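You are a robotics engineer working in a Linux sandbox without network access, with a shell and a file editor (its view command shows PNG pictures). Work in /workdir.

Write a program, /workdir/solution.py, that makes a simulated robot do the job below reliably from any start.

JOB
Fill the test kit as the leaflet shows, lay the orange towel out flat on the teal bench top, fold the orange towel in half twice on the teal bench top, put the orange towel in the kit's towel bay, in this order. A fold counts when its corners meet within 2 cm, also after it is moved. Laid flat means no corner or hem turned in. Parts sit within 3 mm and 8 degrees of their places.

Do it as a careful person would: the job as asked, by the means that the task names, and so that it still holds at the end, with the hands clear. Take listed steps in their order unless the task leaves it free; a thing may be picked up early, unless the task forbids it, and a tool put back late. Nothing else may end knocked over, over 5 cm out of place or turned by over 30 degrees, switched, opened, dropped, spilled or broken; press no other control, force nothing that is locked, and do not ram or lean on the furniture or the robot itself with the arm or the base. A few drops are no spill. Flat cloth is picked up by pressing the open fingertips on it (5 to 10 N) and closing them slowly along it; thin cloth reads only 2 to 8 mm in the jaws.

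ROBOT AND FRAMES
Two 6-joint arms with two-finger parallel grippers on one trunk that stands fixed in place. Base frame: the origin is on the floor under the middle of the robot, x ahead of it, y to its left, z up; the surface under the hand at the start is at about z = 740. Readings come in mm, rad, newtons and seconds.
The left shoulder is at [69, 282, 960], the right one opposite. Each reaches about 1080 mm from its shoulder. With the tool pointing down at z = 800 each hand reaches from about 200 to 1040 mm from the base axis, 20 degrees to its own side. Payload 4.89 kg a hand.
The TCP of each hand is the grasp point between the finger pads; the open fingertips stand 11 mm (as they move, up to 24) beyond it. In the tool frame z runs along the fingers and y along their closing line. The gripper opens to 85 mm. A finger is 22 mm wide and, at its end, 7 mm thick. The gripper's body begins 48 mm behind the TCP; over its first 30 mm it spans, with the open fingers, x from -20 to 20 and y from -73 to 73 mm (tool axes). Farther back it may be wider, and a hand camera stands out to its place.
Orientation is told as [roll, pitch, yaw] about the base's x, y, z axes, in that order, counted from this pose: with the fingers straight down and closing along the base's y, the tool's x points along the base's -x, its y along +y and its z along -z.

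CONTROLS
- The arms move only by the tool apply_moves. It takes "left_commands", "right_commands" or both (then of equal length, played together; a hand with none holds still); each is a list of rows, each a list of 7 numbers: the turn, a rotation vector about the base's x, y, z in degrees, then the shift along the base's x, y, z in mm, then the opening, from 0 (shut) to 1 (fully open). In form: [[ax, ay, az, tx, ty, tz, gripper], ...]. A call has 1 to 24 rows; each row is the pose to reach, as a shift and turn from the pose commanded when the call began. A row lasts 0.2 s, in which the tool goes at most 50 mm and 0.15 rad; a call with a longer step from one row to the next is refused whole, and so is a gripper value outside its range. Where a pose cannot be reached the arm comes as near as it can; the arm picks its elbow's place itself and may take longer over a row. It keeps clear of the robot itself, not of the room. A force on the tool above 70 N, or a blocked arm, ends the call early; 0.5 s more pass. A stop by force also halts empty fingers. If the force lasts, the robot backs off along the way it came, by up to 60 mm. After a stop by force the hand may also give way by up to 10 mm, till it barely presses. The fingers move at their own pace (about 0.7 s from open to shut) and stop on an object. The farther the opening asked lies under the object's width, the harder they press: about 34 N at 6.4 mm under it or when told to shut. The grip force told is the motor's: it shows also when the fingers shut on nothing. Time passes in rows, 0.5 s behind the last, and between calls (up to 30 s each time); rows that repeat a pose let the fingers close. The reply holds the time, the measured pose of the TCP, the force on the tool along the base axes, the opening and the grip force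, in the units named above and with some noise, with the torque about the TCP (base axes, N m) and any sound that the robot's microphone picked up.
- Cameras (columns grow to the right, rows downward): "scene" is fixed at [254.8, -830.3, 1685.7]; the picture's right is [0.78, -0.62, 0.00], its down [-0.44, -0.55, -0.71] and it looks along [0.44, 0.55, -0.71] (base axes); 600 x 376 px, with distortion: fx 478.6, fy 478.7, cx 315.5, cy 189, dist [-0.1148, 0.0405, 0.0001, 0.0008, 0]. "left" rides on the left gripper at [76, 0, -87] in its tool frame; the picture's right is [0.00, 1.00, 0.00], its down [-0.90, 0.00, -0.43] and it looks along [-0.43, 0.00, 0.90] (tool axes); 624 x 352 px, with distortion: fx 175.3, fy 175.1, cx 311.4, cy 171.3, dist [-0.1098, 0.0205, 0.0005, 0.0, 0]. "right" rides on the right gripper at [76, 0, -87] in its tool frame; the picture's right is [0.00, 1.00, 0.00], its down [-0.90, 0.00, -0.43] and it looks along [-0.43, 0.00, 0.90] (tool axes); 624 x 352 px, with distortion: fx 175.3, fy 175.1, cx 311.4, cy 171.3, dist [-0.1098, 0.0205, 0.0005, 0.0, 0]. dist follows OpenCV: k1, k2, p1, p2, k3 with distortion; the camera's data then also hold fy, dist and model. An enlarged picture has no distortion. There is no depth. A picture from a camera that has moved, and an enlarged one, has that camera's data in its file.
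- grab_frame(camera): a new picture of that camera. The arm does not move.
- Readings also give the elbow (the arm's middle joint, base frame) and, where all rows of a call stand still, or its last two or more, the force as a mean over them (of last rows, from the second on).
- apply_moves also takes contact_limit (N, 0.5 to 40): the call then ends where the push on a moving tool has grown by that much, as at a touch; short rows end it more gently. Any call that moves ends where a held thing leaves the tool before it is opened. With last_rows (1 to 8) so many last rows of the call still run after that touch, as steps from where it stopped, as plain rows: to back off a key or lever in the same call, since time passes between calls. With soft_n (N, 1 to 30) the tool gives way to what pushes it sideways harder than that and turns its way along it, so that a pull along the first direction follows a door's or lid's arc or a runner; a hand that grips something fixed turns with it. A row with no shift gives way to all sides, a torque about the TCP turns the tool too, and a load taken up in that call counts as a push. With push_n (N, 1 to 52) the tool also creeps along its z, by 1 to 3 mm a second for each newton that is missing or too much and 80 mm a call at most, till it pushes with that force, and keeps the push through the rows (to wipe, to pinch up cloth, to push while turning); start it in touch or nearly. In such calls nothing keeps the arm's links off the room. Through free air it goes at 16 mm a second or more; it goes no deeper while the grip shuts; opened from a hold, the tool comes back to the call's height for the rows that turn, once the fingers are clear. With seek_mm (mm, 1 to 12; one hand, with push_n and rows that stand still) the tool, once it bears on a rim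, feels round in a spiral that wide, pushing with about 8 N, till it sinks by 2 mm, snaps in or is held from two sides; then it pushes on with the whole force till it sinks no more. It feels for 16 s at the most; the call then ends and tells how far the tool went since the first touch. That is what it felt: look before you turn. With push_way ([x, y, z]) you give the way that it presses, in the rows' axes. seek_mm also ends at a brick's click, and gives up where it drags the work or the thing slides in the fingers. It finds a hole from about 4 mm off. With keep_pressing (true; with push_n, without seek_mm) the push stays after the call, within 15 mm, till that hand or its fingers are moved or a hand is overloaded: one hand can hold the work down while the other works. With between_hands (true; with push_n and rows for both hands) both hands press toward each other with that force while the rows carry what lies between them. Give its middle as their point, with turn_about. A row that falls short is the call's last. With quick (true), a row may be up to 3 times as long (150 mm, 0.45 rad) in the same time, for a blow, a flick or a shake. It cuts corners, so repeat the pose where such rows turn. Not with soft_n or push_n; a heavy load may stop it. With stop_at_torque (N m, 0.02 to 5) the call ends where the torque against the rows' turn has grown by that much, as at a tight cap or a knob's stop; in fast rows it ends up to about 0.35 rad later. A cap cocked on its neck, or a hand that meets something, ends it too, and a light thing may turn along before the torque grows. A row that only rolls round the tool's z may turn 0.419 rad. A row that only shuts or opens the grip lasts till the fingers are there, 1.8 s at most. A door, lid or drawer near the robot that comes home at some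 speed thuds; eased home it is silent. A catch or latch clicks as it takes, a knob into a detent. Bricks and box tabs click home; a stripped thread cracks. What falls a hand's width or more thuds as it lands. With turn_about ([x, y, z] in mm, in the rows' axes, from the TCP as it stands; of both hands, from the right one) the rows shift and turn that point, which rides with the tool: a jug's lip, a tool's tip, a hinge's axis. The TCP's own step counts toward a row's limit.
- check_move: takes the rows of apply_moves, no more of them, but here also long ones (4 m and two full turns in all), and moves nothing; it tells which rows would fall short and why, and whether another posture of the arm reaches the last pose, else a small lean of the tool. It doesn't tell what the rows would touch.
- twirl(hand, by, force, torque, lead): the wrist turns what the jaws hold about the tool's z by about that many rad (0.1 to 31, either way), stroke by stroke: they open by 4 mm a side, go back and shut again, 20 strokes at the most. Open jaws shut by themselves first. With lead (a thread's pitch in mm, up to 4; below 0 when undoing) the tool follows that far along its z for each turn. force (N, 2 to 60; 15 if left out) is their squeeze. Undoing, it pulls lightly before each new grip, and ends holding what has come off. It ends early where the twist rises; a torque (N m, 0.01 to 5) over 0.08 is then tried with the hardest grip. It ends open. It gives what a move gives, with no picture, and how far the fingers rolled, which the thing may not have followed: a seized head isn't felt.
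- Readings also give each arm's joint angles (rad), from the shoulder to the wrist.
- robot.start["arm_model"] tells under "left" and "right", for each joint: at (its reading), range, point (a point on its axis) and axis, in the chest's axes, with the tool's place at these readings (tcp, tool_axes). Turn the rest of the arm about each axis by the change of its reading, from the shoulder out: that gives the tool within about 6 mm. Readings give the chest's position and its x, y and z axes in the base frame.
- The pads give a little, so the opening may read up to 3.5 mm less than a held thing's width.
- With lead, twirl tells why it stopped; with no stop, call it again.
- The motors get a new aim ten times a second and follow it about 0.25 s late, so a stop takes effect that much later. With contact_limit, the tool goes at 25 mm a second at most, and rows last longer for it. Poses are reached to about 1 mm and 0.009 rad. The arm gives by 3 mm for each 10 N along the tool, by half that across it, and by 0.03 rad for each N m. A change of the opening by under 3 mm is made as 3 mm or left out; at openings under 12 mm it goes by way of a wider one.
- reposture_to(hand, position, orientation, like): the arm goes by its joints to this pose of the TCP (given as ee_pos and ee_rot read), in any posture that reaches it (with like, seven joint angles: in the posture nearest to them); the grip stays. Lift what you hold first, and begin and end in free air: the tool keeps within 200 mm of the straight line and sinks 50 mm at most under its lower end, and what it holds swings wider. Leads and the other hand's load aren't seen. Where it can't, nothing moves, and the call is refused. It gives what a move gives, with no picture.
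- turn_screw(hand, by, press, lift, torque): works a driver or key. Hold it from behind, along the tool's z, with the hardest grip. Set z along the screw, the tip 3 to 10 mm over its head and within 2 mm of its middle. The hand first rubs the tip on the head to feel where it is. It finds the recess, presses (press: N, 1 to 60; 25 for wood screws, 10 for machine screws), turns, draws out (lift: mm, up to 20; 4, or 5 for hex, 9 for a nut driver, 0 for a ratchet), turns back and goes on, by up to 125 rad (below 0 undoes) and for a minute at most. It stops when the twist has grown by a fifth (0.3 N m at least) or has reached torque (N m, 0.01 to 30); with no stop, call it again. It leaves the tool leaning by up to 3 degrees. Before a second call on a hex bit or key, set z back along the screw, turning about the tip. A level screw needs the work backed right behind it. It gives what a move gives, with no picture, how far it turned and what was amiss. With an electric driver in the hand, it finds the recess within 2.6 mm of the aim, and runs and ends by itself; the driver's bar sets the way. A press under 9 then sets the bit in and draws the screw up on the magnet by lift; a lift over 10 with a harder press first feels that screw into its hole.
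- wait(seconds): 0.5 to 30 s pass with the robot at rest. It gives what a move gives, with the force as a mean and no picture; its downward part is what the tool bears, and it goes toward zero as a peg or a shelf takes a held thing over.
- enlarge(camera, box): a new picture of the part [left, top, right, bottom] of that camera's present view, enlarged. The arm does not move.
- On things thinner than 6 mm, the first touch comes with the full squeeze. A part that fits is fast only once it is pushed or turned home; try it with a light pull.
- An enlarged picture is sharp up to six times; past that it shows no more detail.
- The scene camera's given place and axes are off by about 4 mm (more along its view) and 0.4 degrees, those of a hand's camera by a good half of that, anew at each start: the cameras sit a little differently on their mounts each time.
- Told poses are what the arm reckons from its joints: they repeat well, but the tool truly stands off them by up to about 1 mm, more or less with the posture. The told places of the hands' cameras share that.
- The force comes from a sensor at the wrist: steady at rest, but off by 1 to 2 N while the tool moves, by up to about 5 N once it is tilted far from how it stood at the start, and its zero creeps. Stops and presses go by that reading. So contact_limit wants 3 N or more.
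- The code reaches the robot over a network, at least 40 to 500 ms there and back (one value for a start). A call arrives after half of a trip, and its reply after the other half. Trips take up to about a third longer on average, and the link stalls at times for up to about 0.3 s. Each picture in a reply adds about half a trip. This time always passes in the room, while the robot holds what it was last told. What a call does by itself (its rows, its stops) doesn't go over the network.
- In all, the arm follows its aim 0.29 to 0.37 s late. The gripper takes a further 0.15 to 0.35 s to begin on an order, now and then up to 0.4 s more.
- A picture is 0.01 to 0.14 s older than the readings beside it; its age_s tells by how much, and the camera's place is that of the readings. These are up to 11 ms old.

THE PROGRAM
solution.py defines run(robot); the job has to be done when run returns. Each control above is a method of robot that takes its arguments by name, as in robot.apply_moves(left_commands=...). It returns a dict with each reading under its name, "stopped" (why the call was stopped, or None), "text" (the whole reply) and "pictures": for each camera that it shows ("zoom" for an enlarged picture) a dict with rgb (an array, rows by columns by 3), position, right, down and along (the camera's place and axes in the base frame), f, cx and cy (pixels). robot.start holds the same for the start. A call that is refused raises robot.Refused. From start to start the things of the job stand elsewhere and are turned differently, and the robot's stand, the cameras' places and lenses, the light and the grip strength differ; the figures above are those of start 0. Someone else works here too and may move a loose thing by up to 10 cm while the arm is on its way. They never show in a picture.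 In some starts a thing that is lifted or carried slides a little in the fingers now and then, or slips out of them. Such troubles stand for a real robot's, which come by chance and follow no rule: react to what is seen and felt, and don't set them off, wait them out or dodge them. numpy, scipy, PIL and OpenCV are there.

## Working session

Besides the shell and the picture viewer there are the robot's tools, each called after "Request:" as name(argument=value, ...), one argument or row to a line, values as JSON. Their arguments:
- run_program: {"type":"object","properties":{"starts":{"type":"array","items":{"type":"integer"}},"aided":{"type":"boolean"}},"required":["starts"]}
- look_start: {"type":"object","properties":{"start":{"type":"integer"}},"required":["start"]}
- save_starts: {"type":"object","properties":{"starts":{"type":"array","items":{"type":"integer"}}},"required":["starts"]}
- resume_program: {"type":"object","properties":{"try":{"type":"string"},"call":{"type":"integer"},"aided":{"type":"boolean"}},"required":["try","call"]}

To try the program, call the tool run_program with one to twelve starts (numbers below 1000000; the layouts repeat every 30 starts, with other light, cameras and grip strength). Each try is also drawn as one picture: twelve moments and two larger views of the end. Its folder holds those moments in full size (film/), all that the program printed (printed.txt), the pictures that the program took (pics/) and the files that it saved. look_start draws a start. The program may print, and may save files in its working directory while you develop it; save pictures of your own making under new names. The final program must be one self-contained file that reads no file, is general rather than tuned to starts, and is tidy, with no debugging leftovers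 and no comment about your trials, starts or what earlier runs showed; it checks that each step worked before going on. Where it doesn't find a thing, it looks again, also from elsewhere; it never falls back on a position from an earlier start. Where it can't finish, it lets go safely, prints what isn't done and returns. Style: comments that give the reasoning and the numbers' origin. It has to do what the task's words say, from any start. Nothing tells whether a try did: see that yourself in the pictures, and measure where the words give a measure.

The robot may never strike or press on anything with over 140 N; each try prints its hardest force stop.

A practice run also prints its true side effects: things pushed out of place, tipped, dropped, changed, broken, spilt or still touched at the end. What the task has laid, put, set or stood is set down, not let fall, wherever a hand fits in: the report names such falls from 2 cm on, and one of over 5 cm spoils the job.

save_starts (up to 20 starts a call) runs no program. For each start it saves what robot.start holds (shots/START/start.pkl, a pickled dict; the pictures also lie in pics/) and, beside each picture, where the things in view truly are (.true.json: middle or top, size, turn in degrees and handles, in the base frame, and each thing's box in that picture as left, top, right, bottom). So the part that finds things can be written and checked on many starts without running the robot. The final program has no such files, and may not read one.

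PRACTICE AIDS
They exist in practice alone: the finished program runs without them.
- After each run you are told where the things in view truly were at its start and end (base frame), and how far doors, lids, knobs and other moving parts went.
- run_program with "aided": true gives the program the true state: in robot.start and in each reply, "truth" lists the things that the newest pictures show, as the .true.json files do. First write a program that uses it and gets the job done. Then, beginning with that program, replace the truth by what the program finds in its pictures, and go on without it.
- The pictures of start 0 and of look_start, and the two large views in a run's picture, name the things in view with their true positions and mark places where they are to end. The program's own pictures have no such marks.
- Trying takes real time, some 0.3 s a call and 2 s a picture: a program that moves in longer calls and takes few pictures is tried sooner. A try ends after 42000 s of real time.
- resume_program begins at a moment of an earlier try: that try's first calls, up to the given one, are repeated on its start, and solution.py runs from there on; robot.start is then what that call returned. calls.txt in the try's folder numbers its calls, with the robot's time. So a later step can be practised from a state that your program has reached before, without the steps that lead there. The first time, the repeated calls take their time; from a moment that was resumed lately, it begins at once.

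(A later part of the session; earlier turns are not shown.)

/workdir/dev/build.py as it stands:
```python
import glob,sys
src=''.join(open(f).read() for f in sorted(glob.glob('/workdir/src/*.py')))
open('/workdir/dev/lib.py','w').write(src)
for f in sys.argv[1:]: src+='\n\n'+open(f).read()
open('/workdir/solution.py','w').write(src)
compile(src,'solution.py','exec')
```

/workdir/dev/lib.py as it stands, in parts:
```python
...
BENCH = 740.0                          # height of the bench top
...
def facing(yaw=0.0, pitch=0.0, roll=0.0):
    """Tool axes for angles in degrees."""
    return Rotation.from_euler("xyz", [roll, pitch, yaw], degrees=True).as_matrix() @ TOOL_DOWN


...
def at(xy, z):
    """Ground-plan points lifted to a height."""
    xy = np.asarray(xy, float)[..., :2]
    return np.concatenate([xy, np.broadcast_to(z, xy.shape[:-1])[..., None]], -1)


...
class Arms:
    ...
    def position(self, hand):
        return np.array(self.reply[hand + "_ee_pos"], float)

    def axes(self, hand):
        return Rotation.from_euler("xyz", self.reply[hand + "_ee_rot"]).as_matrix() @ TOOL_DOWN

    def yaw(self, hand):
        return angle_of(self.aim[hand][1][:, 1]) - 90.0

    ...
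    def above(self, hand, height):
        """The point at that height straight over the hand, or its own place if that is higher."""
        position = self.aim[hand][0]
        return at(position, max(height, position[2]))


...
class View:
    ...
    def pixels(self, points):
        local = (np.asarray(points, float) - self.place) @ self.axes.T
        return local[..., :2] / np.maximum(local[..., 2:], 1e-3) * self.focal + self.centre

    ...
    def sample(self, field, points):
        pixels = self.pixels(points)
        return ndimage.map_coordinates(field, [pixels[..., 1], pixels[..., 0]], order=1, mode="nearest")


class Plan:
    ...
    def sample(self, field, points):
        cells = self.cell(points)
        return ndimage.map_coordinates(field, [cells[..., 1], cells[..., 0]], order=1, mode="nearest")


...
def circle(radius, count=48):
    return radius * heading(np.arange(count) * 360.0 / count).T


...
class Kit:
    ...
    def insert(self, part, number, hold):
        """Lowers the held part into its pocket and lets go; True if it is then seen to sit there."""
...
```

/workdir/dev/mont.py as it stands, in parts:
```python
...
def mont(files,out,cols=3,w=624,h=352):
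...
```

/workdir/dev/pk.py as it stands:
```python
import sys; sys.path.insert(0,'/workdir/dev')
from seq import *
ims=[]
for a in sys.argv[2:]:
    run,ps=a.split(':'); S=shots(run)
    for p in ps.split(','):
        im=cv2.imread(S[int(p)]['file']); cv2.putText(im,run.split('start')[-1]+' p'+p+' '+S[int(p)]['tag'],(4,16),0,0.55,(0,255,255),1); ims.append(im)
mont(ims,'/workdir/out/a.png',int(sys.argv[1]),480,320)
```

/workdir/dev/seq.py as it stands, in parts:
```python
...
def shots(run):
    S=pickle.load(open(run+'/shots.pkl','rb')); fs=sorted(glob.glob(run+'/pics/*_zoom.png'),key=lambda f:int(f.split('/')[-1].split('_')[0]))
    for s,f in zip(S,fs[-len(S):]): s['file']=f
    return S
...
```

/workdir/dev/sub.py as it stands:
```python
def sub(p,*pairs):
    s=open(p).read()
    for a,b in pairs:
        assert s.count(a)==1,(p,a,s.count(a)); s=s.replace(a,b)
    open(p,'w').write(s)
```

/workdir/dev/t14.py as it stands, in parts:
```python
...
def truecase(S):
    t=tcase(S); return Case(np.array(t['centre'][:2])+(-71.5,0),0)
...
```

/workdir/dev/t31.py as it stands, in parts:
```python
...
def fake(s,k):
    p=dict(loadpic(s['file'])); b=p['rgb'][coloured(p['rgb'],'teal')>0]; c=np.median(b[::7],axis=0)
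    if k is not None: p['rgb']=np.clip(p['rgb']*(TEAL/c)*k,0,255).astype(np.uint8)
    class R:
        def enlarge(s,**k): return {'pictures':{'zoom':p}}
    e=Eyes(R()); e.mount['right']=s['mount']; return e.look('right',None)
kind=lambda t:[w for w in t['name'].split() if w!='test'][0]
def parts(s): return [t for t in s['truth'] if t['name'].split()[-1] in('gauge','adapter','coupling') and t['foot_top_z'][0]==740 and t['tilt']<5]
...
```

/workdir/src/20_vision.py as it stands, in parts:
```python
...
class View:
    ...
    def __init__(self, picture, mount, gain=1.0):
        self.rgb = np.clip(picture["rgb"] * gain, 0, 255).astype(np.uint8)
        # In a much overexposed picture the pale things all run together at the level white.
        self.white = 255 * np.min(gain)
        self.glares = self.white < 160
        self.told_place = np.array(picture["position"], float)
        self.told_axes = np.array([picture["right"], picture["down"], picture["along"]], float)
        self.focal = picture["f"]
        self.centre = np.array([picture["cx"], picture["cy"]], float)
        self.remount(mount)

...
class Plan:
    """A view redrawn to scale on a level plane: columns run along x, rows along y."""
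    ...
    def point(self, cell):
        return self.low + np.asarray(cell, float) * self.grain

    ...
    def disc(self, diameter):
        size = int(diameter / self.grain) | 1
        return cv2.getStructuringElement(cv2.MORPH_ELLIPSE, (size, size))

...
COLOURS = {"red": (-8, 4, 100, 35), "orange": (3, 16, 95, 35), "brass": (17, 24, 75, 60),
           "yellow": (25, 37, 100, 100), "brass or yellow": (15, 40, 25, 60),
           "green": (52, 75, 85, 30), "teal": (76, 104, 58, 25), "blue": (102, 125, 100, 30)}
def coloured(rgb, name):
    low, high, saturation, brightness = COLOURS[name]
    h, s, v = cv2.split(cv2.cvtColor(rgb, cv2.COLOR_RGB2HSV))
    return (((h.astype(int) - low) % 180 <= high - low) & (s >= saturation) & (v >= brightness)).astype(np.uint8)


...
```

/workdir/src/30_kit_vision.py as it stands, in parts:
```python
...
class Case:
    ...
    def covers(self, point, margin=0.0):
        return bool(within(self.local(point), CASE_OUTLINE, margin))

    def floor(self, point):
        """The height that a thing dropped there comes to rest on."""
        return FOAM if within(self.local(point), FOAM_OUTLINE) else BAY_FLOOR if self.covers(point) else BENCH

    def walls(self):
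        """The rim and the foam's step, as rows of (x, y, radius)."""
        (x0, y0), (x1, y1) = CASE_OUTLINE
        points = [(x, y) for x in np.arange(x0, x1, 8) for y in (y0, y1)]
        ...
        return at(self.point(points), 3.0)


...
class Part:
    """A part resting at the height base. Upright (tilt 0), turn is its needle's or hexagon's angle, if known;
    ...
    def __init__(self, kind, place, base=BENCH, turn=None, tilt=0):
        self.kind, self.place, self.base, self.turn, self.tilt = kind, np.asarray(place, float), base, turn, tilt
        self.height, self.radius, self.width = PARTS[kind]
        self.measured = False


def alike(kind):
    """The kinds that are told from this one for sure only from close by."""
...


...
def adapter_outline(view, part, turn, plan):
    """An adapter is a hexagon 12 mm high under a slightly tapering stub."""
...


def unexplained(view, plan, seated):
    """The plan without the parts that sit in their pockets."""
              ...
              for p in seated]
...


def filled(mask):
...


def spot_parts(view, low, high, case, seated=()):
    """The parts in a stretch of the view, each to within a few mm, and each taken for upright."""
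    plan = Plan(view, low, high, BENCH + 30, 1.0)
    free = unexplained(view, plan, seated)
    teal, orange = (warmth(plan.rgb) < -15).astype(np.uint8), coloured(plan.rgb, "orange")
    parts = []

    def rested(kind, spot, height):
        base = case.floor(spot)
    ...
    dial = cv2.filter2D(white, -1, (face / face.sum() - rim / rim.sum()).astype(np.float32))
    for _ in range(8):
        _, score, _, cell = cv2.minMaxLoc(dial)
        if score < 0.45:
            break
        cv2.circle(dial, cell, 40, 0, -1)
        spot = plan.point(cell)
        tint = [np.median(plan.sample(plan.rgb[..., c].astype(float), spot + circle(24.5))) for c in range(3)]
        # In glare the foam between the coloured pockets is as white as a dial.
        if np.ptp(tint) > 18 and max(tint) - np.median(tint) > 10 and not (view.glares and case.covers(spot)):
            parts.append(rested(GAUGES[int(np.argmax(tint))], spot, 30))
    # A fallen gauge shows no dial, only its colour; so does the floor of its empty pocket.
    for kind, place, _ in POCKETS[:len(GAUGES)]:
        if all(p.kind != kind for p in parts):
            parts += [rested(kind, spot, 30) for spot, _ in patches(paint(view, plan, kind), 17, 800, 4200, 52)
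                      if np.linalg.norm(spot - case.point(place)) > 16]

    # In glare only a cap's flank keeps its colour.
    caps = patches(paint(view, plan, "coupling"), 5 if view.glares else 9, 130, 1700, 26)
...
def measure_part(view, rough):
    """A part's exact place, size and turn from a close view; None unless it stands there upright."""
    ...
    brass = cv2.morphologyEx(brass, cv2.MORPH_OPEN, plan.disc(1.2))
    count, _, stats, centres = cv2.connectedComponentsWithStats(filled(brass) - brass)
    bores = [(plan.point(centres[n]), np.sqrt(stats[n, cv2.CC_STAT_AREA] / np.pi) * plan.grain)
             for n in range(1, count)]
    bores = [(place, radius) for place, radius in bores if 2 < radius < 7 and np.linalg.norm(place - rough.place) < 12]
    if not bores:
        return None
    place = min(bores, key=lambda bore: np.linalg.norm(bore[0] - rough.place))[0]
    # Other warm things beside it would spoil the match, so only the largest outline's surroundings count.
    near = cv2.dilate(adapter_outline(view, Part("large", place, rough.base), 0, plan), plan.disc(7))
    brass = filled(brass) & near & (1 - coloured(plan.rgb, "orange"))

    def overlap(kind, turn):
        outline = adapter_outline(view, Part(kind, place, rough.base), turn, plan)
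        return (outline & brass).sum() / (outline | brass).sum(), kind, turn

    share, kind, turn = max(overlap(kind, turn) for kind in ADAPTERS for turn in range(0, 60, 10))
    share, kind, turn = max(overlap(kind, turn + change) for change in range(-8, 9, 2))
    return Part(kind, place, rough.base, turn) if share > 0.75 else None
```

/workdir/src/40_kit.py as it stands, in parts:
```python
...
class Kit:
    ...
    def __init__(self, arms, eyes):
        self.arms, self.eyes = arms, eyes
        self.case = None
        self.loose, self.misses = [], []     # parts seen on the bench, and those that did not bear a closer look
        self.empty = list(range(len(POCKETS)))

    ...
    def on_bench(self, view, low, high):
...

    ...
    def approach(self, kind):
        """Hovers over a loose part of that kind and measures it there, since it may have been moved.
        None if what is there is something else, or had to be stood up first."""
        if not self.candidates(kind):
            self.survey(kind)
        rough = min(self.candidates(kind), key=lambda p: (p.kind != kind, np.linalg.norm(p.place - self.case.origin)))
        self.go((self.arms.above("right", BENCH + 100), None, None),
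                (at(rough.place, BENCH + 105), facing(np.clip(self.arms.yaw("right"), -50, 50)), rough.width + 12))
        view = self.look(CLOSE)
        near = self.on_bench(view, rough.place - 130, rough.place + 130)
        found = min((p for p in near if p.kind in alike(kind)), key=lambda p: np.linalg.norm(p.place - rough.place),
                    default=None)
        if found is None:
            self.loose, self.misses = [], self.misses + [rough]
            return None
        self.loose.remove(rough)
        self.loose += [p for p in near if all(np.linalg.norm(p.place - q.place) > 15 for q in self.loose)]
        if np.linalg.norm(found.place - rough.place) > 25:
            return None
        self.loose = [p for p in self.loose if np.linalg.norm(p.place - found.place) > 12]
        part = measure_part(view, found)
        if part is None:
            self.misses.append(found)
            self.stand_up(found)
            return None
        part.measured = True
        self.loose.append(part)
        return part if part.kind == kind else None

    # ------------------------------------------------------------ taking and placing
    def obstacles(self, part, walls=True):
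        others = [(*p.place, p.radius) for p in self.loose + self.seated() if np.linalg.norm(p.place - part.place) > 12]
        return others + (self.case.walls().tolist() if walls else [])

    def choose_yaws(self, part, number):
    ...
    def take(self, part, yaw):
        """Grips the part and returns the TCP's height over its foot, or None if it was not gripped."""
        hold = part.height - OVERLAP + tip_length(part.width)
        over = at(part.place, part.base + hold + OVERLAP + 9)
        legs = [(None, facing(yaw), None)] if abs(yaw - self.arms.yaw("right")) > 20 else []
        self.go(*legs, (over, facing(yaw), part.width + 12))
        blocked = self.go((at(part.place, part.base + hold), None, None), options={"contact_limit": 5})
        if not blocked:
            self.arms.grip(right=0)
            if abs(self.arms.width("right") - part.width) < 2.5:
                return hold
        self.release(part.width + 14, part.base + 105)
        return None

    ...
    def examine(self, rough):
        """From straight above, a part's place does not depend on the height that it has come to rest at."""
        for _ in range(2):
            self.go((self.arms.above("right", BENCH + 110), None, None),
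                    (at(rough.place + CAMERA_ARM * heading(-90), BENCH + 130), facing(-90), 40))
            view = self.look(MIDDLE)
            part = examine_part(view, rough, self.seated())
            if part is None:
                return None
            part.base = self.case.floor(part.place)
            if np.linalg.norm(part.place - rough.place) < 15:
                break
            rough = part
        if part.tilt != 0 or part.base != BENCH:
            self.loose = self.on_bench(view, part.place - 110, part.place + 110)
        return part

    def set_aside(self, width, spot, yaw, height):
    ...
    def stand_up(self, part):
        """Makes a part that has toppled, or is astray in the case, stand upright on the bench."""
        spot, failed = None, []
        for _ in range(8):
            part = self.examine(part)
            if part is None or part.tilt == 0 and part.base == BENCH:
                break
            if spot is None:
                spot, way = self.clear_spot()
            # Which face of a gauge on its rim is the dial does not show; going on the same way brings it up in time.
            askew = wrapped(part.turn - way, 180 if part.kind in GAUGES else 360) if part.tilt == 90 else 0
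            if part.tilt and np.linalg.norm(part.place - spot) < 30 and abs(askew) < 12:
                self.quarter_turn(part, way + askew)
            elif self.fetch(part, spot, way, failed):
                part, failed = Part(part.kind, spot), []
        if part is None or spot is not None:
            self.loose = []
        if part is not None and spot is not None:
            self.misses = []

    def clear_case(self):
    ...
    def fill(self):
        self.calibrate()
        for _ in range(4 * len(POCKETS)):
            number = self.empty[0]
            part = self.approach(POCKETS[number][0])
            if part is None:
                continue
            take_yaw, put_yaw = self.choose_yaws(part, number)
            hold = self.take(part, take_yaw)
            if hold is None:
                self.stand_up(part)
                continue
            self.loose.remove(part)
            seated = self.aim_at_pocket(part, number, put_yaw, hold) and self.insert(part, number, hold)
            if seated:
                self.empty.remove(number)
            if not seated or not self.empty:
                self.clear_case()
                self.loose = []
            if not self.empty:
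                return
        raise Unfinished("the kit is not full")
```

```bash
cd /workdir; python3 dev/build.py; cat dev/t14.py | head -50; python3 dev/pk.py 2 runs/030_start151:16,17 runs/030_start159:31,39
```

```text
import sys,glob,time; sys.path.insert(0,'/workdir/dev')
from seq import *
def view(s):
    p=loadpic(s['file']); b=p['rgb'][coloured(p['rgb'],'teal')>0]; g=np.ones(3)
    if len(b)>20000: c=np.median(b[::7],axis=0); g=TEAL/c if c.max()<225 else np.full(3,TEAL[0]/c[0])
    return View(p,s['mount'],g)
def tcase(S):
    for s in S:
        for t in s['truth']:
            if 'case' in t['name'] and 'centre' in t: return t
def truecase(S):
    t=tcase(S); return Case(np.array(t['centre'][:2])+(-71.5,0),0)
if __name__=='__main__':
    bad=0;n=0
    for run in sorted(glob.glob('runs/01[78]_start*')):
        S=shots(run); case=truecase(S); s=S[3]; v=view(s)
        P=[p for p in spot_parts(v,v.place[:2]-(220,480),v.place[:2]+(320,480),case)]
        T=[t for t in s['truth'] if t['name'].split()[-1] in('gauge','adapter','coupling')]
        miss=[t['name'] for t in T if not any(np.linalg.norm(p.place-t['centre'][:2])<8 and t['name'].replace('test ','').split()[0] in alike(p.kind) for p in P)]
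        false=[(p.kind,p.place.round(),p.base) for p in P if not any(np.linalg.norm(p.place-t['centre'][:2])<8 for t in T)]
        if miss or false or len(P)!=9: print(run,len(T),len(P),miss,false)
    for run,p in (('017_start30',17),('013_start13',20),('018_start46',24),('018_start51',4),('018_start51',6)):
        S=shots('runs/'+run); v=view(S[p]); print(run,[(q.kind,*q.place.round().astype(int).tolist(),q.base) for q in spot_parts(v,v.place[:2]-(220,480),v.place[:2]+(320,480),truecase(S))])
    for run,p,kind,xy in (('013_start13',21,'medium',(405,-91)),('013_start20',18,'large',(579,40)),('018_start46',25,'coupling',(622,-194)),('018_start46',26,'coupling',(622,-194)),('017_start30',17,'blue',(557,-58))):
        S=shots('runs/'+run); v=view(S[p]); t=time.time(); q=examine_part(v,Part(kind,xy),[]); print(run,q and (q.kind,q.place.round(),q.turn,q.tilt),round(time.time()-t,1),[(t['centre'],t['yaw'],t['tilt']) for t in S[p]['truth'] if t.get('tilt',0)>20 and 'test' in t['name']])
```

View /workdir/out/a.png

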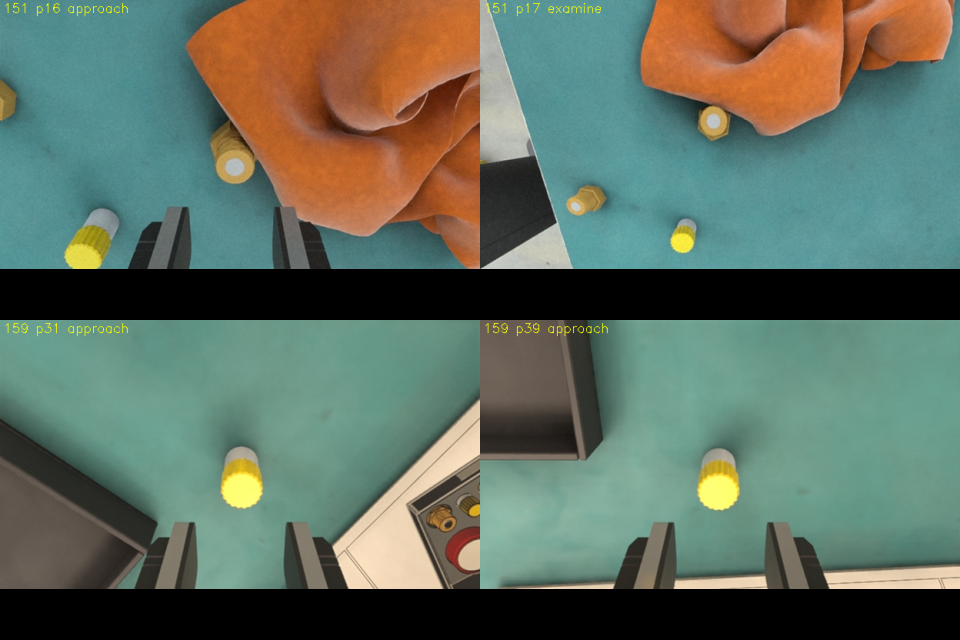

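```bash
cd /workdir; cp -r src dev/src_ctx9; python3 - <<'E'
import sys; sys.path.insert(0,'dev')
from sub import sub
sub('src/20_vision.py',
('''        self.rgb = np.clip(picture["rgb"] * gain, 0, 255).astype(np.uint8)
''','''        balanced = np.clip(picture["rgb"] * gain, 0, 255).astype(np.uint8)
        # A clipped channel was at least as bright as the others, so balancing must not tint the highlights.
        self.rgb = np.where(picture["rgb"] > 248, balanced.max(-1, keepdims=True), balanced)
'''),
('"yellow": (25, 37, 100, 100), "brass or yellow": (15, 40, 25, 60),','"yellow": (25, 45, 100, 100), "brass or yellow": (15, 45, 25, 60),'))
sub('src/30_kit_vision.py',
('''        self.measured = False
''',''),
('''    # Other warm things beside it would spoil the match, so only the largest outline's surroundings count.
    near = cv2.dilate(adapter_outline(view, Part("large", place, rough.base), 0, plan), plan.disc(7))
    brass = filled(brass) & near & (1 - coloured(plan.rgb, "orange"))

    def overlap(kind, turn):
        outline = adapter_outline(view, Part(kind, place, rough.base), turn, plan)
''','''    # Other warm things beside it would spoil the match, so only the largest outline's surroundings count,
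    # and not where the towel hides them.
    counts = cv2.dilate(adapter_outline(view, Part("large", place, rough.base), 0, plan), plan.disc(7))
    counts &= 1 - cv2.dilate(cloth_in(plan), plan.disc(4))
    brass = filled(brass) & counts

    def overlap(kind, turn):
        outline = adapter_outline(view, Part(kind, place, rough.base), turn, plan) & counts
'''),
('''def spot_parts(''','''def cloth_in(plan):
    """Where the plan shows the towel; the orange tints on brass and on the red gauge are narrower than 10 mm."""
    return cv2.morphologyEx(coloured(plan.rgb, "orange") & plan.seen, cv2.MORPH_OPEN, plan.disc(10))


def cloth_beside(view, part):
    """The towel round a part at the height of the fingertips, as rows of (x, y, radius)."""
    plan = Plan(view, part.place - 60, part.place + 60, BENCH + 15, 2.0)
    return at(plan.point(np.argwhere(cloth_in(plan) & unexplained(view, plan, [part]))[:, ::-1]), 0.0).tolist()


def spot_parts('''))
E
grep -n "measured" src/*.py
```

```text
src/30_kit_vision.py:5:# Heights were felt with the arm, sizes measured in calibrated pictures. The case's frame has its origin in
src/40_kit.py:87:        return [p for p in self.loose if (p.kind == kind or p.kind in alike(kind) and not p.measured)
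src/40_kit.py:129:        part.measured = True
```

```bash
cd /workdir; python3 - <<'E'
import sys; sys.path.insert(0,'dev')
from sub import sub
sub('src/30_kit_vision.py',
('''def cloth_beside(view, part):
    """The towel round a part at the height of the fingertips, as rows of (x, y, radius)."""
    plan = Plan(view, part.place - 60, part.place + 60, BENCH + 15, 2.0)
    return at(plan.point(np.argwhere(cloth_in(plan) & unexplained(view, plan, [part]))[:, ::-1]), 0.0).tolist()
''','''def cloth_beside(view, place):
    """The towel round a place, at the height of the fingertips, as rows of (x, y, radius)."""
    plan = Plan(view, place - 60, place + 60, BENCH + 15, 2.0)
    return at(plan.point(np.argwhere(cloth_in(plan))[:, ::-1]), 0.0).tolist()
'''))
sub('src/40_kit.py',
('''        self.loose, self.misses = [], []     # parts seen on the bench, and those that did not bear a closer look
''','''        self.loose = []     # parts seen on the bench
        self.misses = []    # those that, seen from close by, were not what the present pocket takes
        self.cloth = []     # the towel round the part last approached
'''),
('''        return [p for p in self.loose if (p.kind == kind or p.kind in alike(kind) and not p.measured)
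''','''        return [p for p in self.loose if p.kind in alike(kind)
'''),
('''        part = measure_part(view, found)
        if part is None:
            self.misses.append(found)
            self.stand_up(found)
            return None
        part.measured = True
        self.loose.append(part)
        return part if part.kind == kind else None
''','''        self.cloth = cloth_beside(view, found.place)
        self.misses.append(found)
        part = measure_part(view, found) or self.stand_up(found)
        if part is None:
            return None
        self.loose.append(part)
        if part.kind != kind:
            return None
        self.misses.pop()
        return part
'''),
('''        return others + (self.case.walls().tolist() if walls else [])
''','''        return others + self.cloth + (self.case.walls().tolist() if walls else [])
'''),
('''        legs = [(None, facing(yaw), None)] if abs(yaw - self.arms.yaw("right")) > 20 else []
''','''        legs = [(None, facing(yaw), None)] if abs(yaw - self.arms.yaw("right")) > 20 else []
        if np.linalg.norm(self.arms.position("right")[:2] - part.place) > 30:
            legs.append((at(part.place, part.base + 105), facing(yaw), None))
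'''),
('''        """From straight above, a part's place does not depend on the height that it has come to rest at."""
''','''        """How the part stands or lies, and the view that shows it. From straight above nothing beside it
        hides it, and its place does not depend on the height that it has come to rest at."""
'''),
('''            if part is None:
                return None
            part.base = self.case.floor(part.place)
''','''            if part is None:
                return None, view
            part.base = self.case.floor(part.place)
'''),
('''            self.loose = self.on_bench(view, part.place - 110, part.place + 110)
        return part
''','''            self.loose = self.on_bench(view, part.place - 110, part.place + 110)
        return part, view
'''),
('''        """Makes a part that has toppled, or is astray in the case, stand upright on the bench."""
        spot, failed = None, []
        for _ in range(8):
            part = self.examine(part)
            if part is None or part.tilt == 0 and part.base == BENCH:
                break
            if spot is None:
''','''        """Makes a part that has toppled, or is astray in the case, stand upright on the bench.
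        If it stands so already, returns it as measured from above."""
        spot, failed = None, []
        for _ in range(8):
            part, view = self.examine(part)
            if part is None or part.tilt == 0 and part.base == BENCH:
                break
            if spot is None:
'''),
('''        if part is None or spot is not None:
            self.loose = []
        if part is not None and spot is not None:
            self.misses = []
''','''        if part is not None and spot is None:
            return measure_part(view, part)
        self.loose = []
        if part is not None:
            self.misses = []
        return None
'''),
('''            if seated:
                self.empty.remove(number)
''','''            if seated:
                self.empty.remove(number)
                self.misses = []
'''))
E
python3 dev/build.py; time python3 dev/t31.py real n0.55 w1.2 w1.35 w1.5 n1.5 c1.5 w1.7 n1.7 n2.0; cat dev/x13.py; cat dev/x17.py | head -60; grep -n "examine\|stand_up" dev/harness.py dev/x1[37].py dev/mock*.py
```

```text
real survey 216 miss {} false {} close 266 bad 0 [] err 0.83 turn 1.8/5
n0.55 survey 72 miss {} false {} close 80 bad 0 [] err 0.77 turn 1.8/4
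w1.2 survey 72 miss {} false {} close 80 bad 0 [] err 0.78 turn 2.2/6
w1.35 survey 72 miss {} false {'red': 1, 'coupling': 1} close 80 bad 0 [] err 0.78 turn 1.7/3
w1.5 survey 72 miss {} false {'coupling': 24, 'small': 18, 'red': 1, 'medium': 6} close 80 bad 0 [] err 0.79 turn 1.4/3
n1.5 survey 72 miss {} false {'red': 3, 'coupling': 2} close 80 bad 0 [] err 0.79 turn 1.9/4
c1.5 survey 72 miss {} false {'coupling': 24, 'small': 20, 'red': 1, 'medium': 4} close 80 bad 0 [] err 0.79 turn 1.6/5
w1.7 survey 72 miss {} false {'coupling': 25, 'small': 19, 'medium': 6, 'red': 1} close 80 bad 0 [] err 0.80 turn 1.7/5
n1.7 survey 72 miss {} false {'coupling': 24, 'small': 18, 'medium': 6} close 80 bad 0 [] err 0.80 turn 1.7/5
n2.0 survey 72 miss {} false {'coupling': 24, 'small': 19, 'medium': 5} close 80 bad 0 [] err 0.82 turn 1.7/5
def gap_of(C):
    return round(float(max(np.linalg.norm(a-b) for a in C for b in C)))
def pair_gap(C):
    d=lambda i,j:np.linalg.norm(C[i]-C[j])
    return round(float(min(max(d(0,1),d(2,3)),max(d(0,3),d(1,2)))))
def towel_hooks(spy):
    ev=[]
    watch(Towel,'measure_bench','observe','spread','drag','pinch','set_down','wipe_corner','first_fold','slide','take_edge','pick_up','second_fold','stow','is_stowed','lay_flat')
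    obs=Towel.observe
    def observe(self,*a):
        sh=obs(self,*a); C=spy.towel(); g=gap_of(C) if C is not None else -1
        ev.append(f'{sh.share:.2f}'+(f'b{Quad(sh).blunt.max():.0f}' if sh.share>.9 else '')+(f'[g{g}]' if g<80 else f'[p{pair_gap(C)}]' if pair_gap(C)<50 and ev[-1] in('F1','P') else '')); return sh
    Towel.observe=observe
    for name,tag in (('first_fold','F1'),('second_fold','F2'),('stow','ST'),('slide','P'),('wipe_corner','W'),('drag','D')):
        def make(f,tag):
            def g(self,*a,**k):
                r=f(self,*a,**k); ev.append(tag+('x' if r is False or r is np.False_ else '')); return r
            return g
        setattr(Towel,name,make(getattr(Towel,name),tag))
    imp=Towel.improve
    def improve(self,*a,**k):
        if k.get('turn_over'): ev.append('FLIP')
        return imp(self,*a,**k)
    Towel.improve=improve
    return ev
def run(robot):
    spy=hook(robot); spy.cap=CAP; spy.realcap=REALCAP
    watch(Kit,'calibrate','survey','approach','take','aim_at_pocket','insert','locate_case','clear_spot','examine','set_aside','fetch','quarter_turn','stand_up','clear_case','feel_top')
    ev=towel_hooks(spy); fill=Kit.fill
    def filling(self):
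        if robot.start['t']>50:
            self.empty=[]; self.locate_case(); self.eyes.mount['right']=RESUME_MOUNT
        else: fill(self)
        ev.append(f'kit{kit_report(spy.truth)[1]}@{spy.t:.0f}')
    Kit.fill=filling
    try: real_run(spy)
    except Cap: print('cap')
    except Exception: log(traceback.format_exc()); print('ERR',traceback.format_exc()[-400:])
    print(*ev)
CAP,REALCAP=900,9000
RESUME_MOUNT=np.array([1.67101, -1.40676, -4.33003, 0.00018, 0.00012, -0.00169])
def bench_hook():
    mb=Towel.measure_bench
    def g(self):
        mb(self); t=[t for t in SPY.truth if 'bench' in t['name']]
        log('bench',round(self.front,1),round(self.left_edge,1),t and t[0]['top'],self.eyes.mount['left'].round(1))
    Towel.measure_bench=g
bench_hook()
RESUME_MOUNT=np.array([0.8381,-0.30416,0.10736,0.00874,-0.00291,0.00533]); CAP=1300
dev/x13.py:28:    watch(Kit,'calibrate','survey','approach','take','aim_at_pocket','insert','locate_case','clear_spot','examine','set_aside','fetch','quarter_turn','stand_up','clear_case','feel_top')
real	1m23.335s
user	2m1.479s
sys	0m2.935s
```

```bash
cd /workdir; cat > dev/t32.py <<'E'
import sys; sys.path.insert(0,'/workdir/dev')
from t31 import *
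runs=sorted(glob.glob('runs/029_*')+glob.glob('runs/030_*'))
calm=[r for r in runs if r[-3:] in('123','124','136','139','150','156','168','160')]
ims=[]
for a in ('w1.35','n1.5'):
    k=float(a[1:])*np.array({'w':(1.12,1,.9),'n':(1,1,1),'c':(.9,1,1.1)}[a[0]])
    for run in calm:
        S=shots(run); case=truecase(S); s=[s for s in S if s['tag']=='survey'][0]; v=fake(s,k); T=parts(s)
        P=[p for p in spot_parts(v,v.place[:2]-(220,480),v.place[:2]+(320,480),case) if p.base==740]
        F=[p for p in P if not any(np.linalg.norm(p.place-t['centre'][:2])<12 and kind(t) in alike(p.kind) for t in T)]
        if F:
            im=v.rgb[...,::-1].copy()
            for p in F: cv2.circle(im,tuple(v.pixels(at(p.place,770)).astype(int).tolist()),22,(255,0,255),1); print(a,run,p.kind,p.place.round())
            ims.append(im)
mont(ims,'/workdir/out/a.png',3,480,300)
# towel points beside parts in real approach pictures
for run in runs:
    S=shots(run)
    for n,s in enumerate(S):
        if s['tag']!='approach': continue
        v=fake(s,None); tcp=(v.place+v.axes[2]*160)[:2]
        for t in parts(s):
            c=np.array(t['centre'][:2],float)
            if np.linalg.norm(c-tcp)>25: continue
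            C=np.reshape(cloth_beside(v,c),(-1,3))
            if len(C) and np.linalg.norm(C[:,:2]-c,axis=1).min()<35: print(run,n,kind(t),len(C),np.linalg.norm(C[:,:2]-c,axis=1).min().round())
E
python3 dev/t32.py
```

```text
w1.35 runs/030_start150 red [ 806. -228.]
w1.35 runs/030_start160 coupling [ 571. -165.]
n1.5 runs/029_start136 red [861. 164.]
n1.5 runs/029_start139 red [849.  56.]
n1.5 runs/030_start150 red [ 806. -228.]
n1.5 runs/030_start156 coupling [ 528. -171.]
n1.5 runs/030_start160 coupling [ 571. -165.]
runs/029_start139 19 small 545 33.0
runs/030_start151 16 medium 1415 6.0
```

View /workdir/out/a.png

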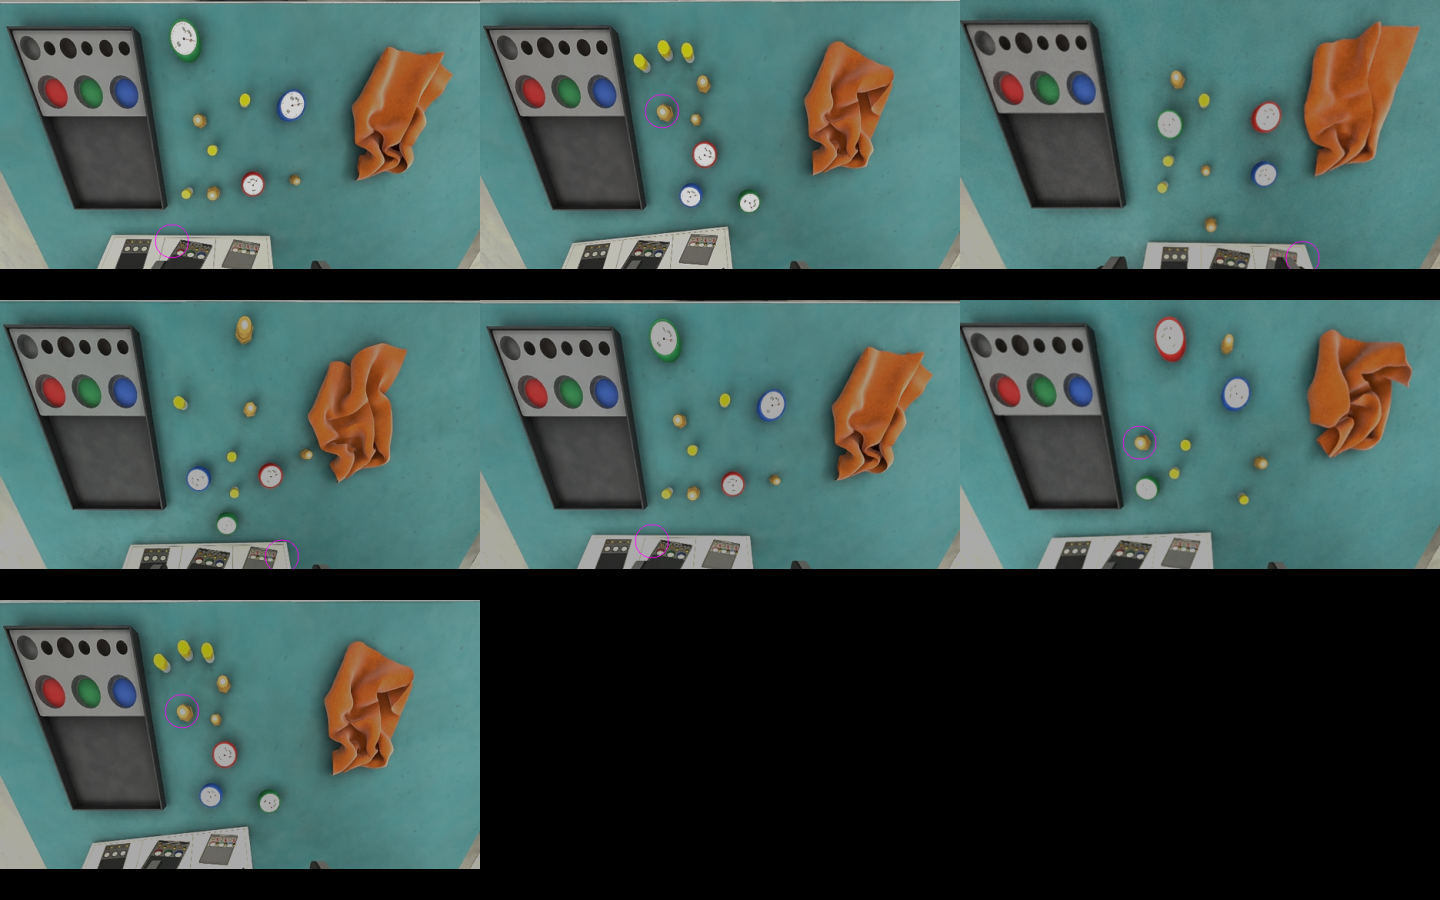

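```bash
cd /workdir; python3 - <<'E'
import sys; sys.path.insert(0,'dev')
from sub import sub
sub('src/30_kit_vision.py',
('''        # In glare the foam between the coloured pockets is as white as a dial.
        if np.ptp(tint) > 18 and max(tint) - np.median(tint) > 10 and not (view.glares and case.covers(spot)):
''','''        # The leaflet's paper is as white as a dial but goes on beyond the rim; so, in glare, does the foam.
        plain = view.glares if case.covers(spot) else plan.sample(white, spot + circle(31)).mean() > 0.15
        if np.ptp(tint) > 18 and max(tint) - np.median(tint) > 10 and not plain:
'''))
E
python3 dev/build.py; python3 dev/t31.py real w1.35 n1.5 w1.7; cat src/50*.py
```

```text
real survey 216 miss {} false {} close 266 bad 0 [] err 0.83 turn 1.8/5
w1.35 survey 72 miss {} false {'coupling': 1} close 80 bad 0 [] err 0.78 turn 1.7/3
n1.5 survey 72 miss {} false {'coupling': 2} close 80 bad 0 [] err 0.79 turn 1.9/4
w1.7 survey 72 miss {} false {'coupling': 25, 'small': 19, 'medium': 6} close 80 bad 0 [] err 0.80 turn 1.7/5


# ---------------------------------------------------------------- seeing the towel

SIDE = 300.0     # of the square towel


class Tip:
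    """A corner of the outline. sides point away from it; blunt is how far the cloth stays short of it."""

    def __init__(self, place, sides, blunt, index, real=True):
        self.place, self.sides, self.blunt, self.index, self.real = place, sides, blunt, index, real
        self.angle = abs(wrapped(angle_of(sides[0]) - angle_of(sides[1])))
        self.square = abs(self.angle - 90) < 14 and blunt < 3.5


class Edge:
    """The stretch of outline from one tip to another; bulge and dent are how far it leaves their chord."""

    def __init__(self, shape, first, second):
        self.tips = first, second
        chord = second.place - first.place
        self.length, self.middle = np.linalg.norm(chord), (first.place + second.place) / 2
        self.outward = turned(unit(chord), 90)
        path = shape.along(first.index, np.arange((second.index - first.index) % len(shape.outline)))
        offsets = (path - self.middle) @ self.outward
        self.bulge, self.dent = max(offsets.max(), 0), max(-offsets.min(), 0)


def fit_line(points):
    """A point on the best line and its direction, from the first points toward the last."""
    middle = points.mean(0)
    direction = np.linalg.svd(points - middle, full_matrices=False)[2][0]
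    return middle, direction * np.sign(direction @ (points[-1] - points[0]))


def cross(a, b):
    return a[..., 0] * b[..., 1] - a[..., 1] * b[..., 0]


def meet(first, second):
    (p, u), (q, v) = first, second
    return p + u * cross(q - p, v) / (cross(u, v) or 1e-9)


class Shape:
    """The towel's outline from above, clockwise, with a point for each mm of its length."""

    def __init__(self, plan, mask):
        self.plan, self.mask = plan, mask
        self.share = mask.sum() * plan.grain ** 2 / SIDE ** 2
        self.middle = plan.point(np.argwhere(mask).mean(0)[::-1])
        self.whole = bool(plan.seen[cv2.dilate(mask, plan.disc(7)) > 0].all())
        ring = plan.point(max(cv2.findContours(mask, cv2.RETR_EXTERNAL, cv2.CHAIN_APPROX_NONE)[0], key=len)[:, 0])
        ring = ndimage.gaussian_filter1d(ring, 1.0, axis=0, mode="wrap")
        run = np.concatenate([[0], np.cumsum(np.linalg.norm(np.diff(ring, axis=0), axis=1))])
        self.outline = np.stack([np.interp(np.arange(run[-1]), run, ring[:, k]) for k in (0, 1)], -1)
        self.tips = self.find_tips()
        # Flat terry changes its brightness by under 1 % a mm; creases do by 2 % and more.
        inner = cv2.erode(mask, plan.disc(7)).astype(np.float32)
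        shade = cv2.GaussianBlur(np.log(plan.rgb.sum(-1, dtype=np.float32) + 10) * inner, (0, 0), 2)
        shade /= np.maximum(cv2.GaussianBlur(inner, (0, 0), 2), 1e-3)
        self.creases = ((np.hypot(*np.gradient(shade)) * inner > 0.015) | (mask == 0)).astype(np.float32)

    def along(self, index, steps):
        return self.outline[(index + np.asarray(steps)) % len(self.outline)]

    def find_tips(self):
        back, ahead = (np.roll(self.outline, steps, 0) - self.outline for steps in (14, -14))
        bend = 180 - np.degrees(np.arctan2(cross(back, ahead), (back * ahead).sum(1))) % 360
        tips = []
        for index in np.flatnonzero((bend > 35) & (bend == ndimage.maximum_filter1d(bend, 25, mode="wrap"))):
            lines = [fit_line(self.along(index, way * np.arange(5, 24))) for way in (-1, 1)]
            sharp = abs(cross(lines[0][1], lines[1][1])) > 0.3
            place = meet(*lines) if sharp else self.outline[index]
            blunt = np.linalg.norm(self.along(index, np.arange(-8, 9)) - place, axis=1).min()
            tips.append(Tip(place if blunt < 6 else self.outline[index], [u for _, u in lines], blunt, index))
        return tips

    def roughness(self, place, closing):
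        """The share of the strip that a pinch gathers there which is creased or bare."""
        lengthwise, crosswise = np.meshgrid(np.arange(-28, 29, 2), np.arange(-8, 9, 2))
        strip = place + turned(np.stack([lengthwise, crosswise], -1), closing)
        return float(self.plan.sample(self.creases, strip).mean())

    def hem_end(self, corner, way):
        """The farthest place, going one way from a corner, up to which the outline may be a single smooth hem."""
        free = min((way * (tip.index - corner.index) - 1) % len(self.outline) for tip in self.tips)
        for length in range(min(free - 15, 280), 175, -10):
            direction = fit_line(self.along(corner.index, way * np.arange(length - 40, length)))[1]
            place, inward = self.along(corner.index, way * length), turned(direction, -90 * way)
            if self.roughness(place - 15 * direction + 37 * inward, angle_of(inward)) < 0.04:
                return Tip(place, [-direction, inward], 0.0, corner.index + way * length, real=False)
        return None

    def edges(self):
        pairs = [(a, b) for a in self.tips for b in self.tips if a is not b]
        pairs += [(tip, self.hem_end(tip, way))[::way] for tip in self.tips if tip.square for way in (1, -1)]
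        return [Edge(self, a, b) for a, b in pairs if a and b]

    def seat(self, point, closing, reach, breadth=10.0):
        """The place nearest to the point where a strip that long and broad each way lies on the cloth."""
        size = int(np.hypot(reach, breadth) / self.plan.grain) + 1
        offsets = np.stack(np.meshgrid(*[np.arange(-size, size + 1) * self.plan.grain] * 2), -1)
        footprint = (np.abs(offsets @ closing) <= reach) & (np.abs(cross(offsets, closing)) <= breadth)
        places = self.plan.point(np.argwhere(cv2.erode(self.mask, footprint.astype(np.uint8)))[:, ::-1])
        return places[np.linalg.norm(places - point, axis=1).argmin()] if len(places) else self.middle


class Quad:
    """The four straight sides that fit a shape best. Side k runs clockwise from corner k to corner k + 1."""

    def __init__(self, shape):
        turn = cv2.minAreaRect(shape.outline.astype(np.float32))[2]
        ends = [(shape.outline @ heading(turn + 45 - 90 * k)).argmax() for k in range(5)]
        paths = [shape.along(a, np.arange(max((b - a) % len(shape.outline), 20))) for a, b in zip(ends, ends[1:])]
        lines = [fit_line(path[len(path) // 7:-(len(path) // 7)]) for path in paths]
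        self.corners = np.array([meet(lines[k - 1], lines[k]) for k in range(4)])
        self.middles = (self.corners + np.roll(self.corners, -1, 0)) / 2
        self.lengths = np.linalg.norm(self.corners - np.roll(self.corners, -1, 0), axis=1)
        self.outward = np.array([turned(direction, 90) for _, direction in lines])
        # How far the cloth stays short of each corner, and how far any side leaves its line.
        self.blunt = np.array([np.linalg.norm(shape.outline - corner, axis=1).min() for corner in self.corners])
        self.ragged = max(np.abs(cross(path[12:-12] - point, direction)).max(initial=0)
                          for path, (point, direction) in zip(paths, lines))

    def side_toward(self, direction):
        return int((self.outward @ heading(direction)).argmax())

    def length_toward(self, direction):
        k = self.side_toward(direction)
        return (self.lengths[k - 1] + self.lengths[k - 3]) / 2

    def axis(self, k):
        """A point on the middle line that runs toward side k, and its direction, told from the two flanks alone."""
        return (self.middles[k - 1] + self.middles[k - 3]) / 2, angle_of(self.outward[k - 1] - self.outward[k - 3]) - 90

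    def measures(self, length, breadth, slack):
        """Whether it is a neat rectangle of that size. Laid-out cloth is up to 4 % shorter than taut cloth."""
        wanted = np.roll([length, breadth] * 2, self.lengths[:2].argmax())
        return (np.all(self.lengths > 0.96 * wanted - slack) and np.all(self.lengths < wanted + 3 + slack)
                and max(self.ragged, self.blunt.max()) < 4 + slack)


def find_towel(view, z=BENCH + 2):
    """The largest orange patch in the view, or None."""
    plan = Plan(view, view.place[:2] - 520, view.place[:2] + 520, z, 1.0)
    red, green = plan.rgb[..., 0].astype(np.float32), plan.rgb[..., 1]
    # This ratio is 0.1 where a pixel is half bench and half towel, and holds in shadows and sheen too.
    mask, orange = red - green > 0.1 * (red + green) + 2, coloured(plan.rgb, "orange")
    if view.glares:
        mask, orange = warmth(plan.rgb) > 15, orange | coloured(plan.rgb, "brass")
    count, labels = cv2.connectedComponents(
        cv2.morphologyEx((mask & plan.seen).astype(np.uint8), cv2.MORPH_OPEN, plan.disc(3)))
    areas = np.bincount(labels[orange > 0], minlength=count + 1)
    areas[0] = 0
    return Shape(plan, filled(labels == areas.argmax())) if areas.max() > 2500 else None


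def find_bench_corner(view):
    """The x of the bench's front edge and the y of its left edge; None unless both are in view."""
    plan = Plan(view, view.place[:2] - 330, view.place[:2] + 330, BENCH, 0.5)
    teal = cv2.morphologyEx(coloured(plan.rgb, "teal") & plan.seen, cv2.MORPH_OPEN, plan.disc(11))
    depths = []
    # In both of these each row runs from outside of the bench inward.
    for inside, seen in ((teal, plan.seen), (teal.T[:, ::-1], plan.seen.T[:, ::-1])):
        first = inside.argmax(1)
        rows = inside.any(1) & (first > 16) & seen[np.arange(len(first)), first - 16]
        if rows.sum() * plan.grain < 80:
            return None
        # Where the towel covers the edge the teal begins later, never earlier.
        first = first[rows]
        depths.append(first[np.abs(first - np.sort(first)[len(first) // 4]) <= 4].mean() - 0.5)
    return plan.point((depths[0], len(teal) - 1 - depths[1]))
```

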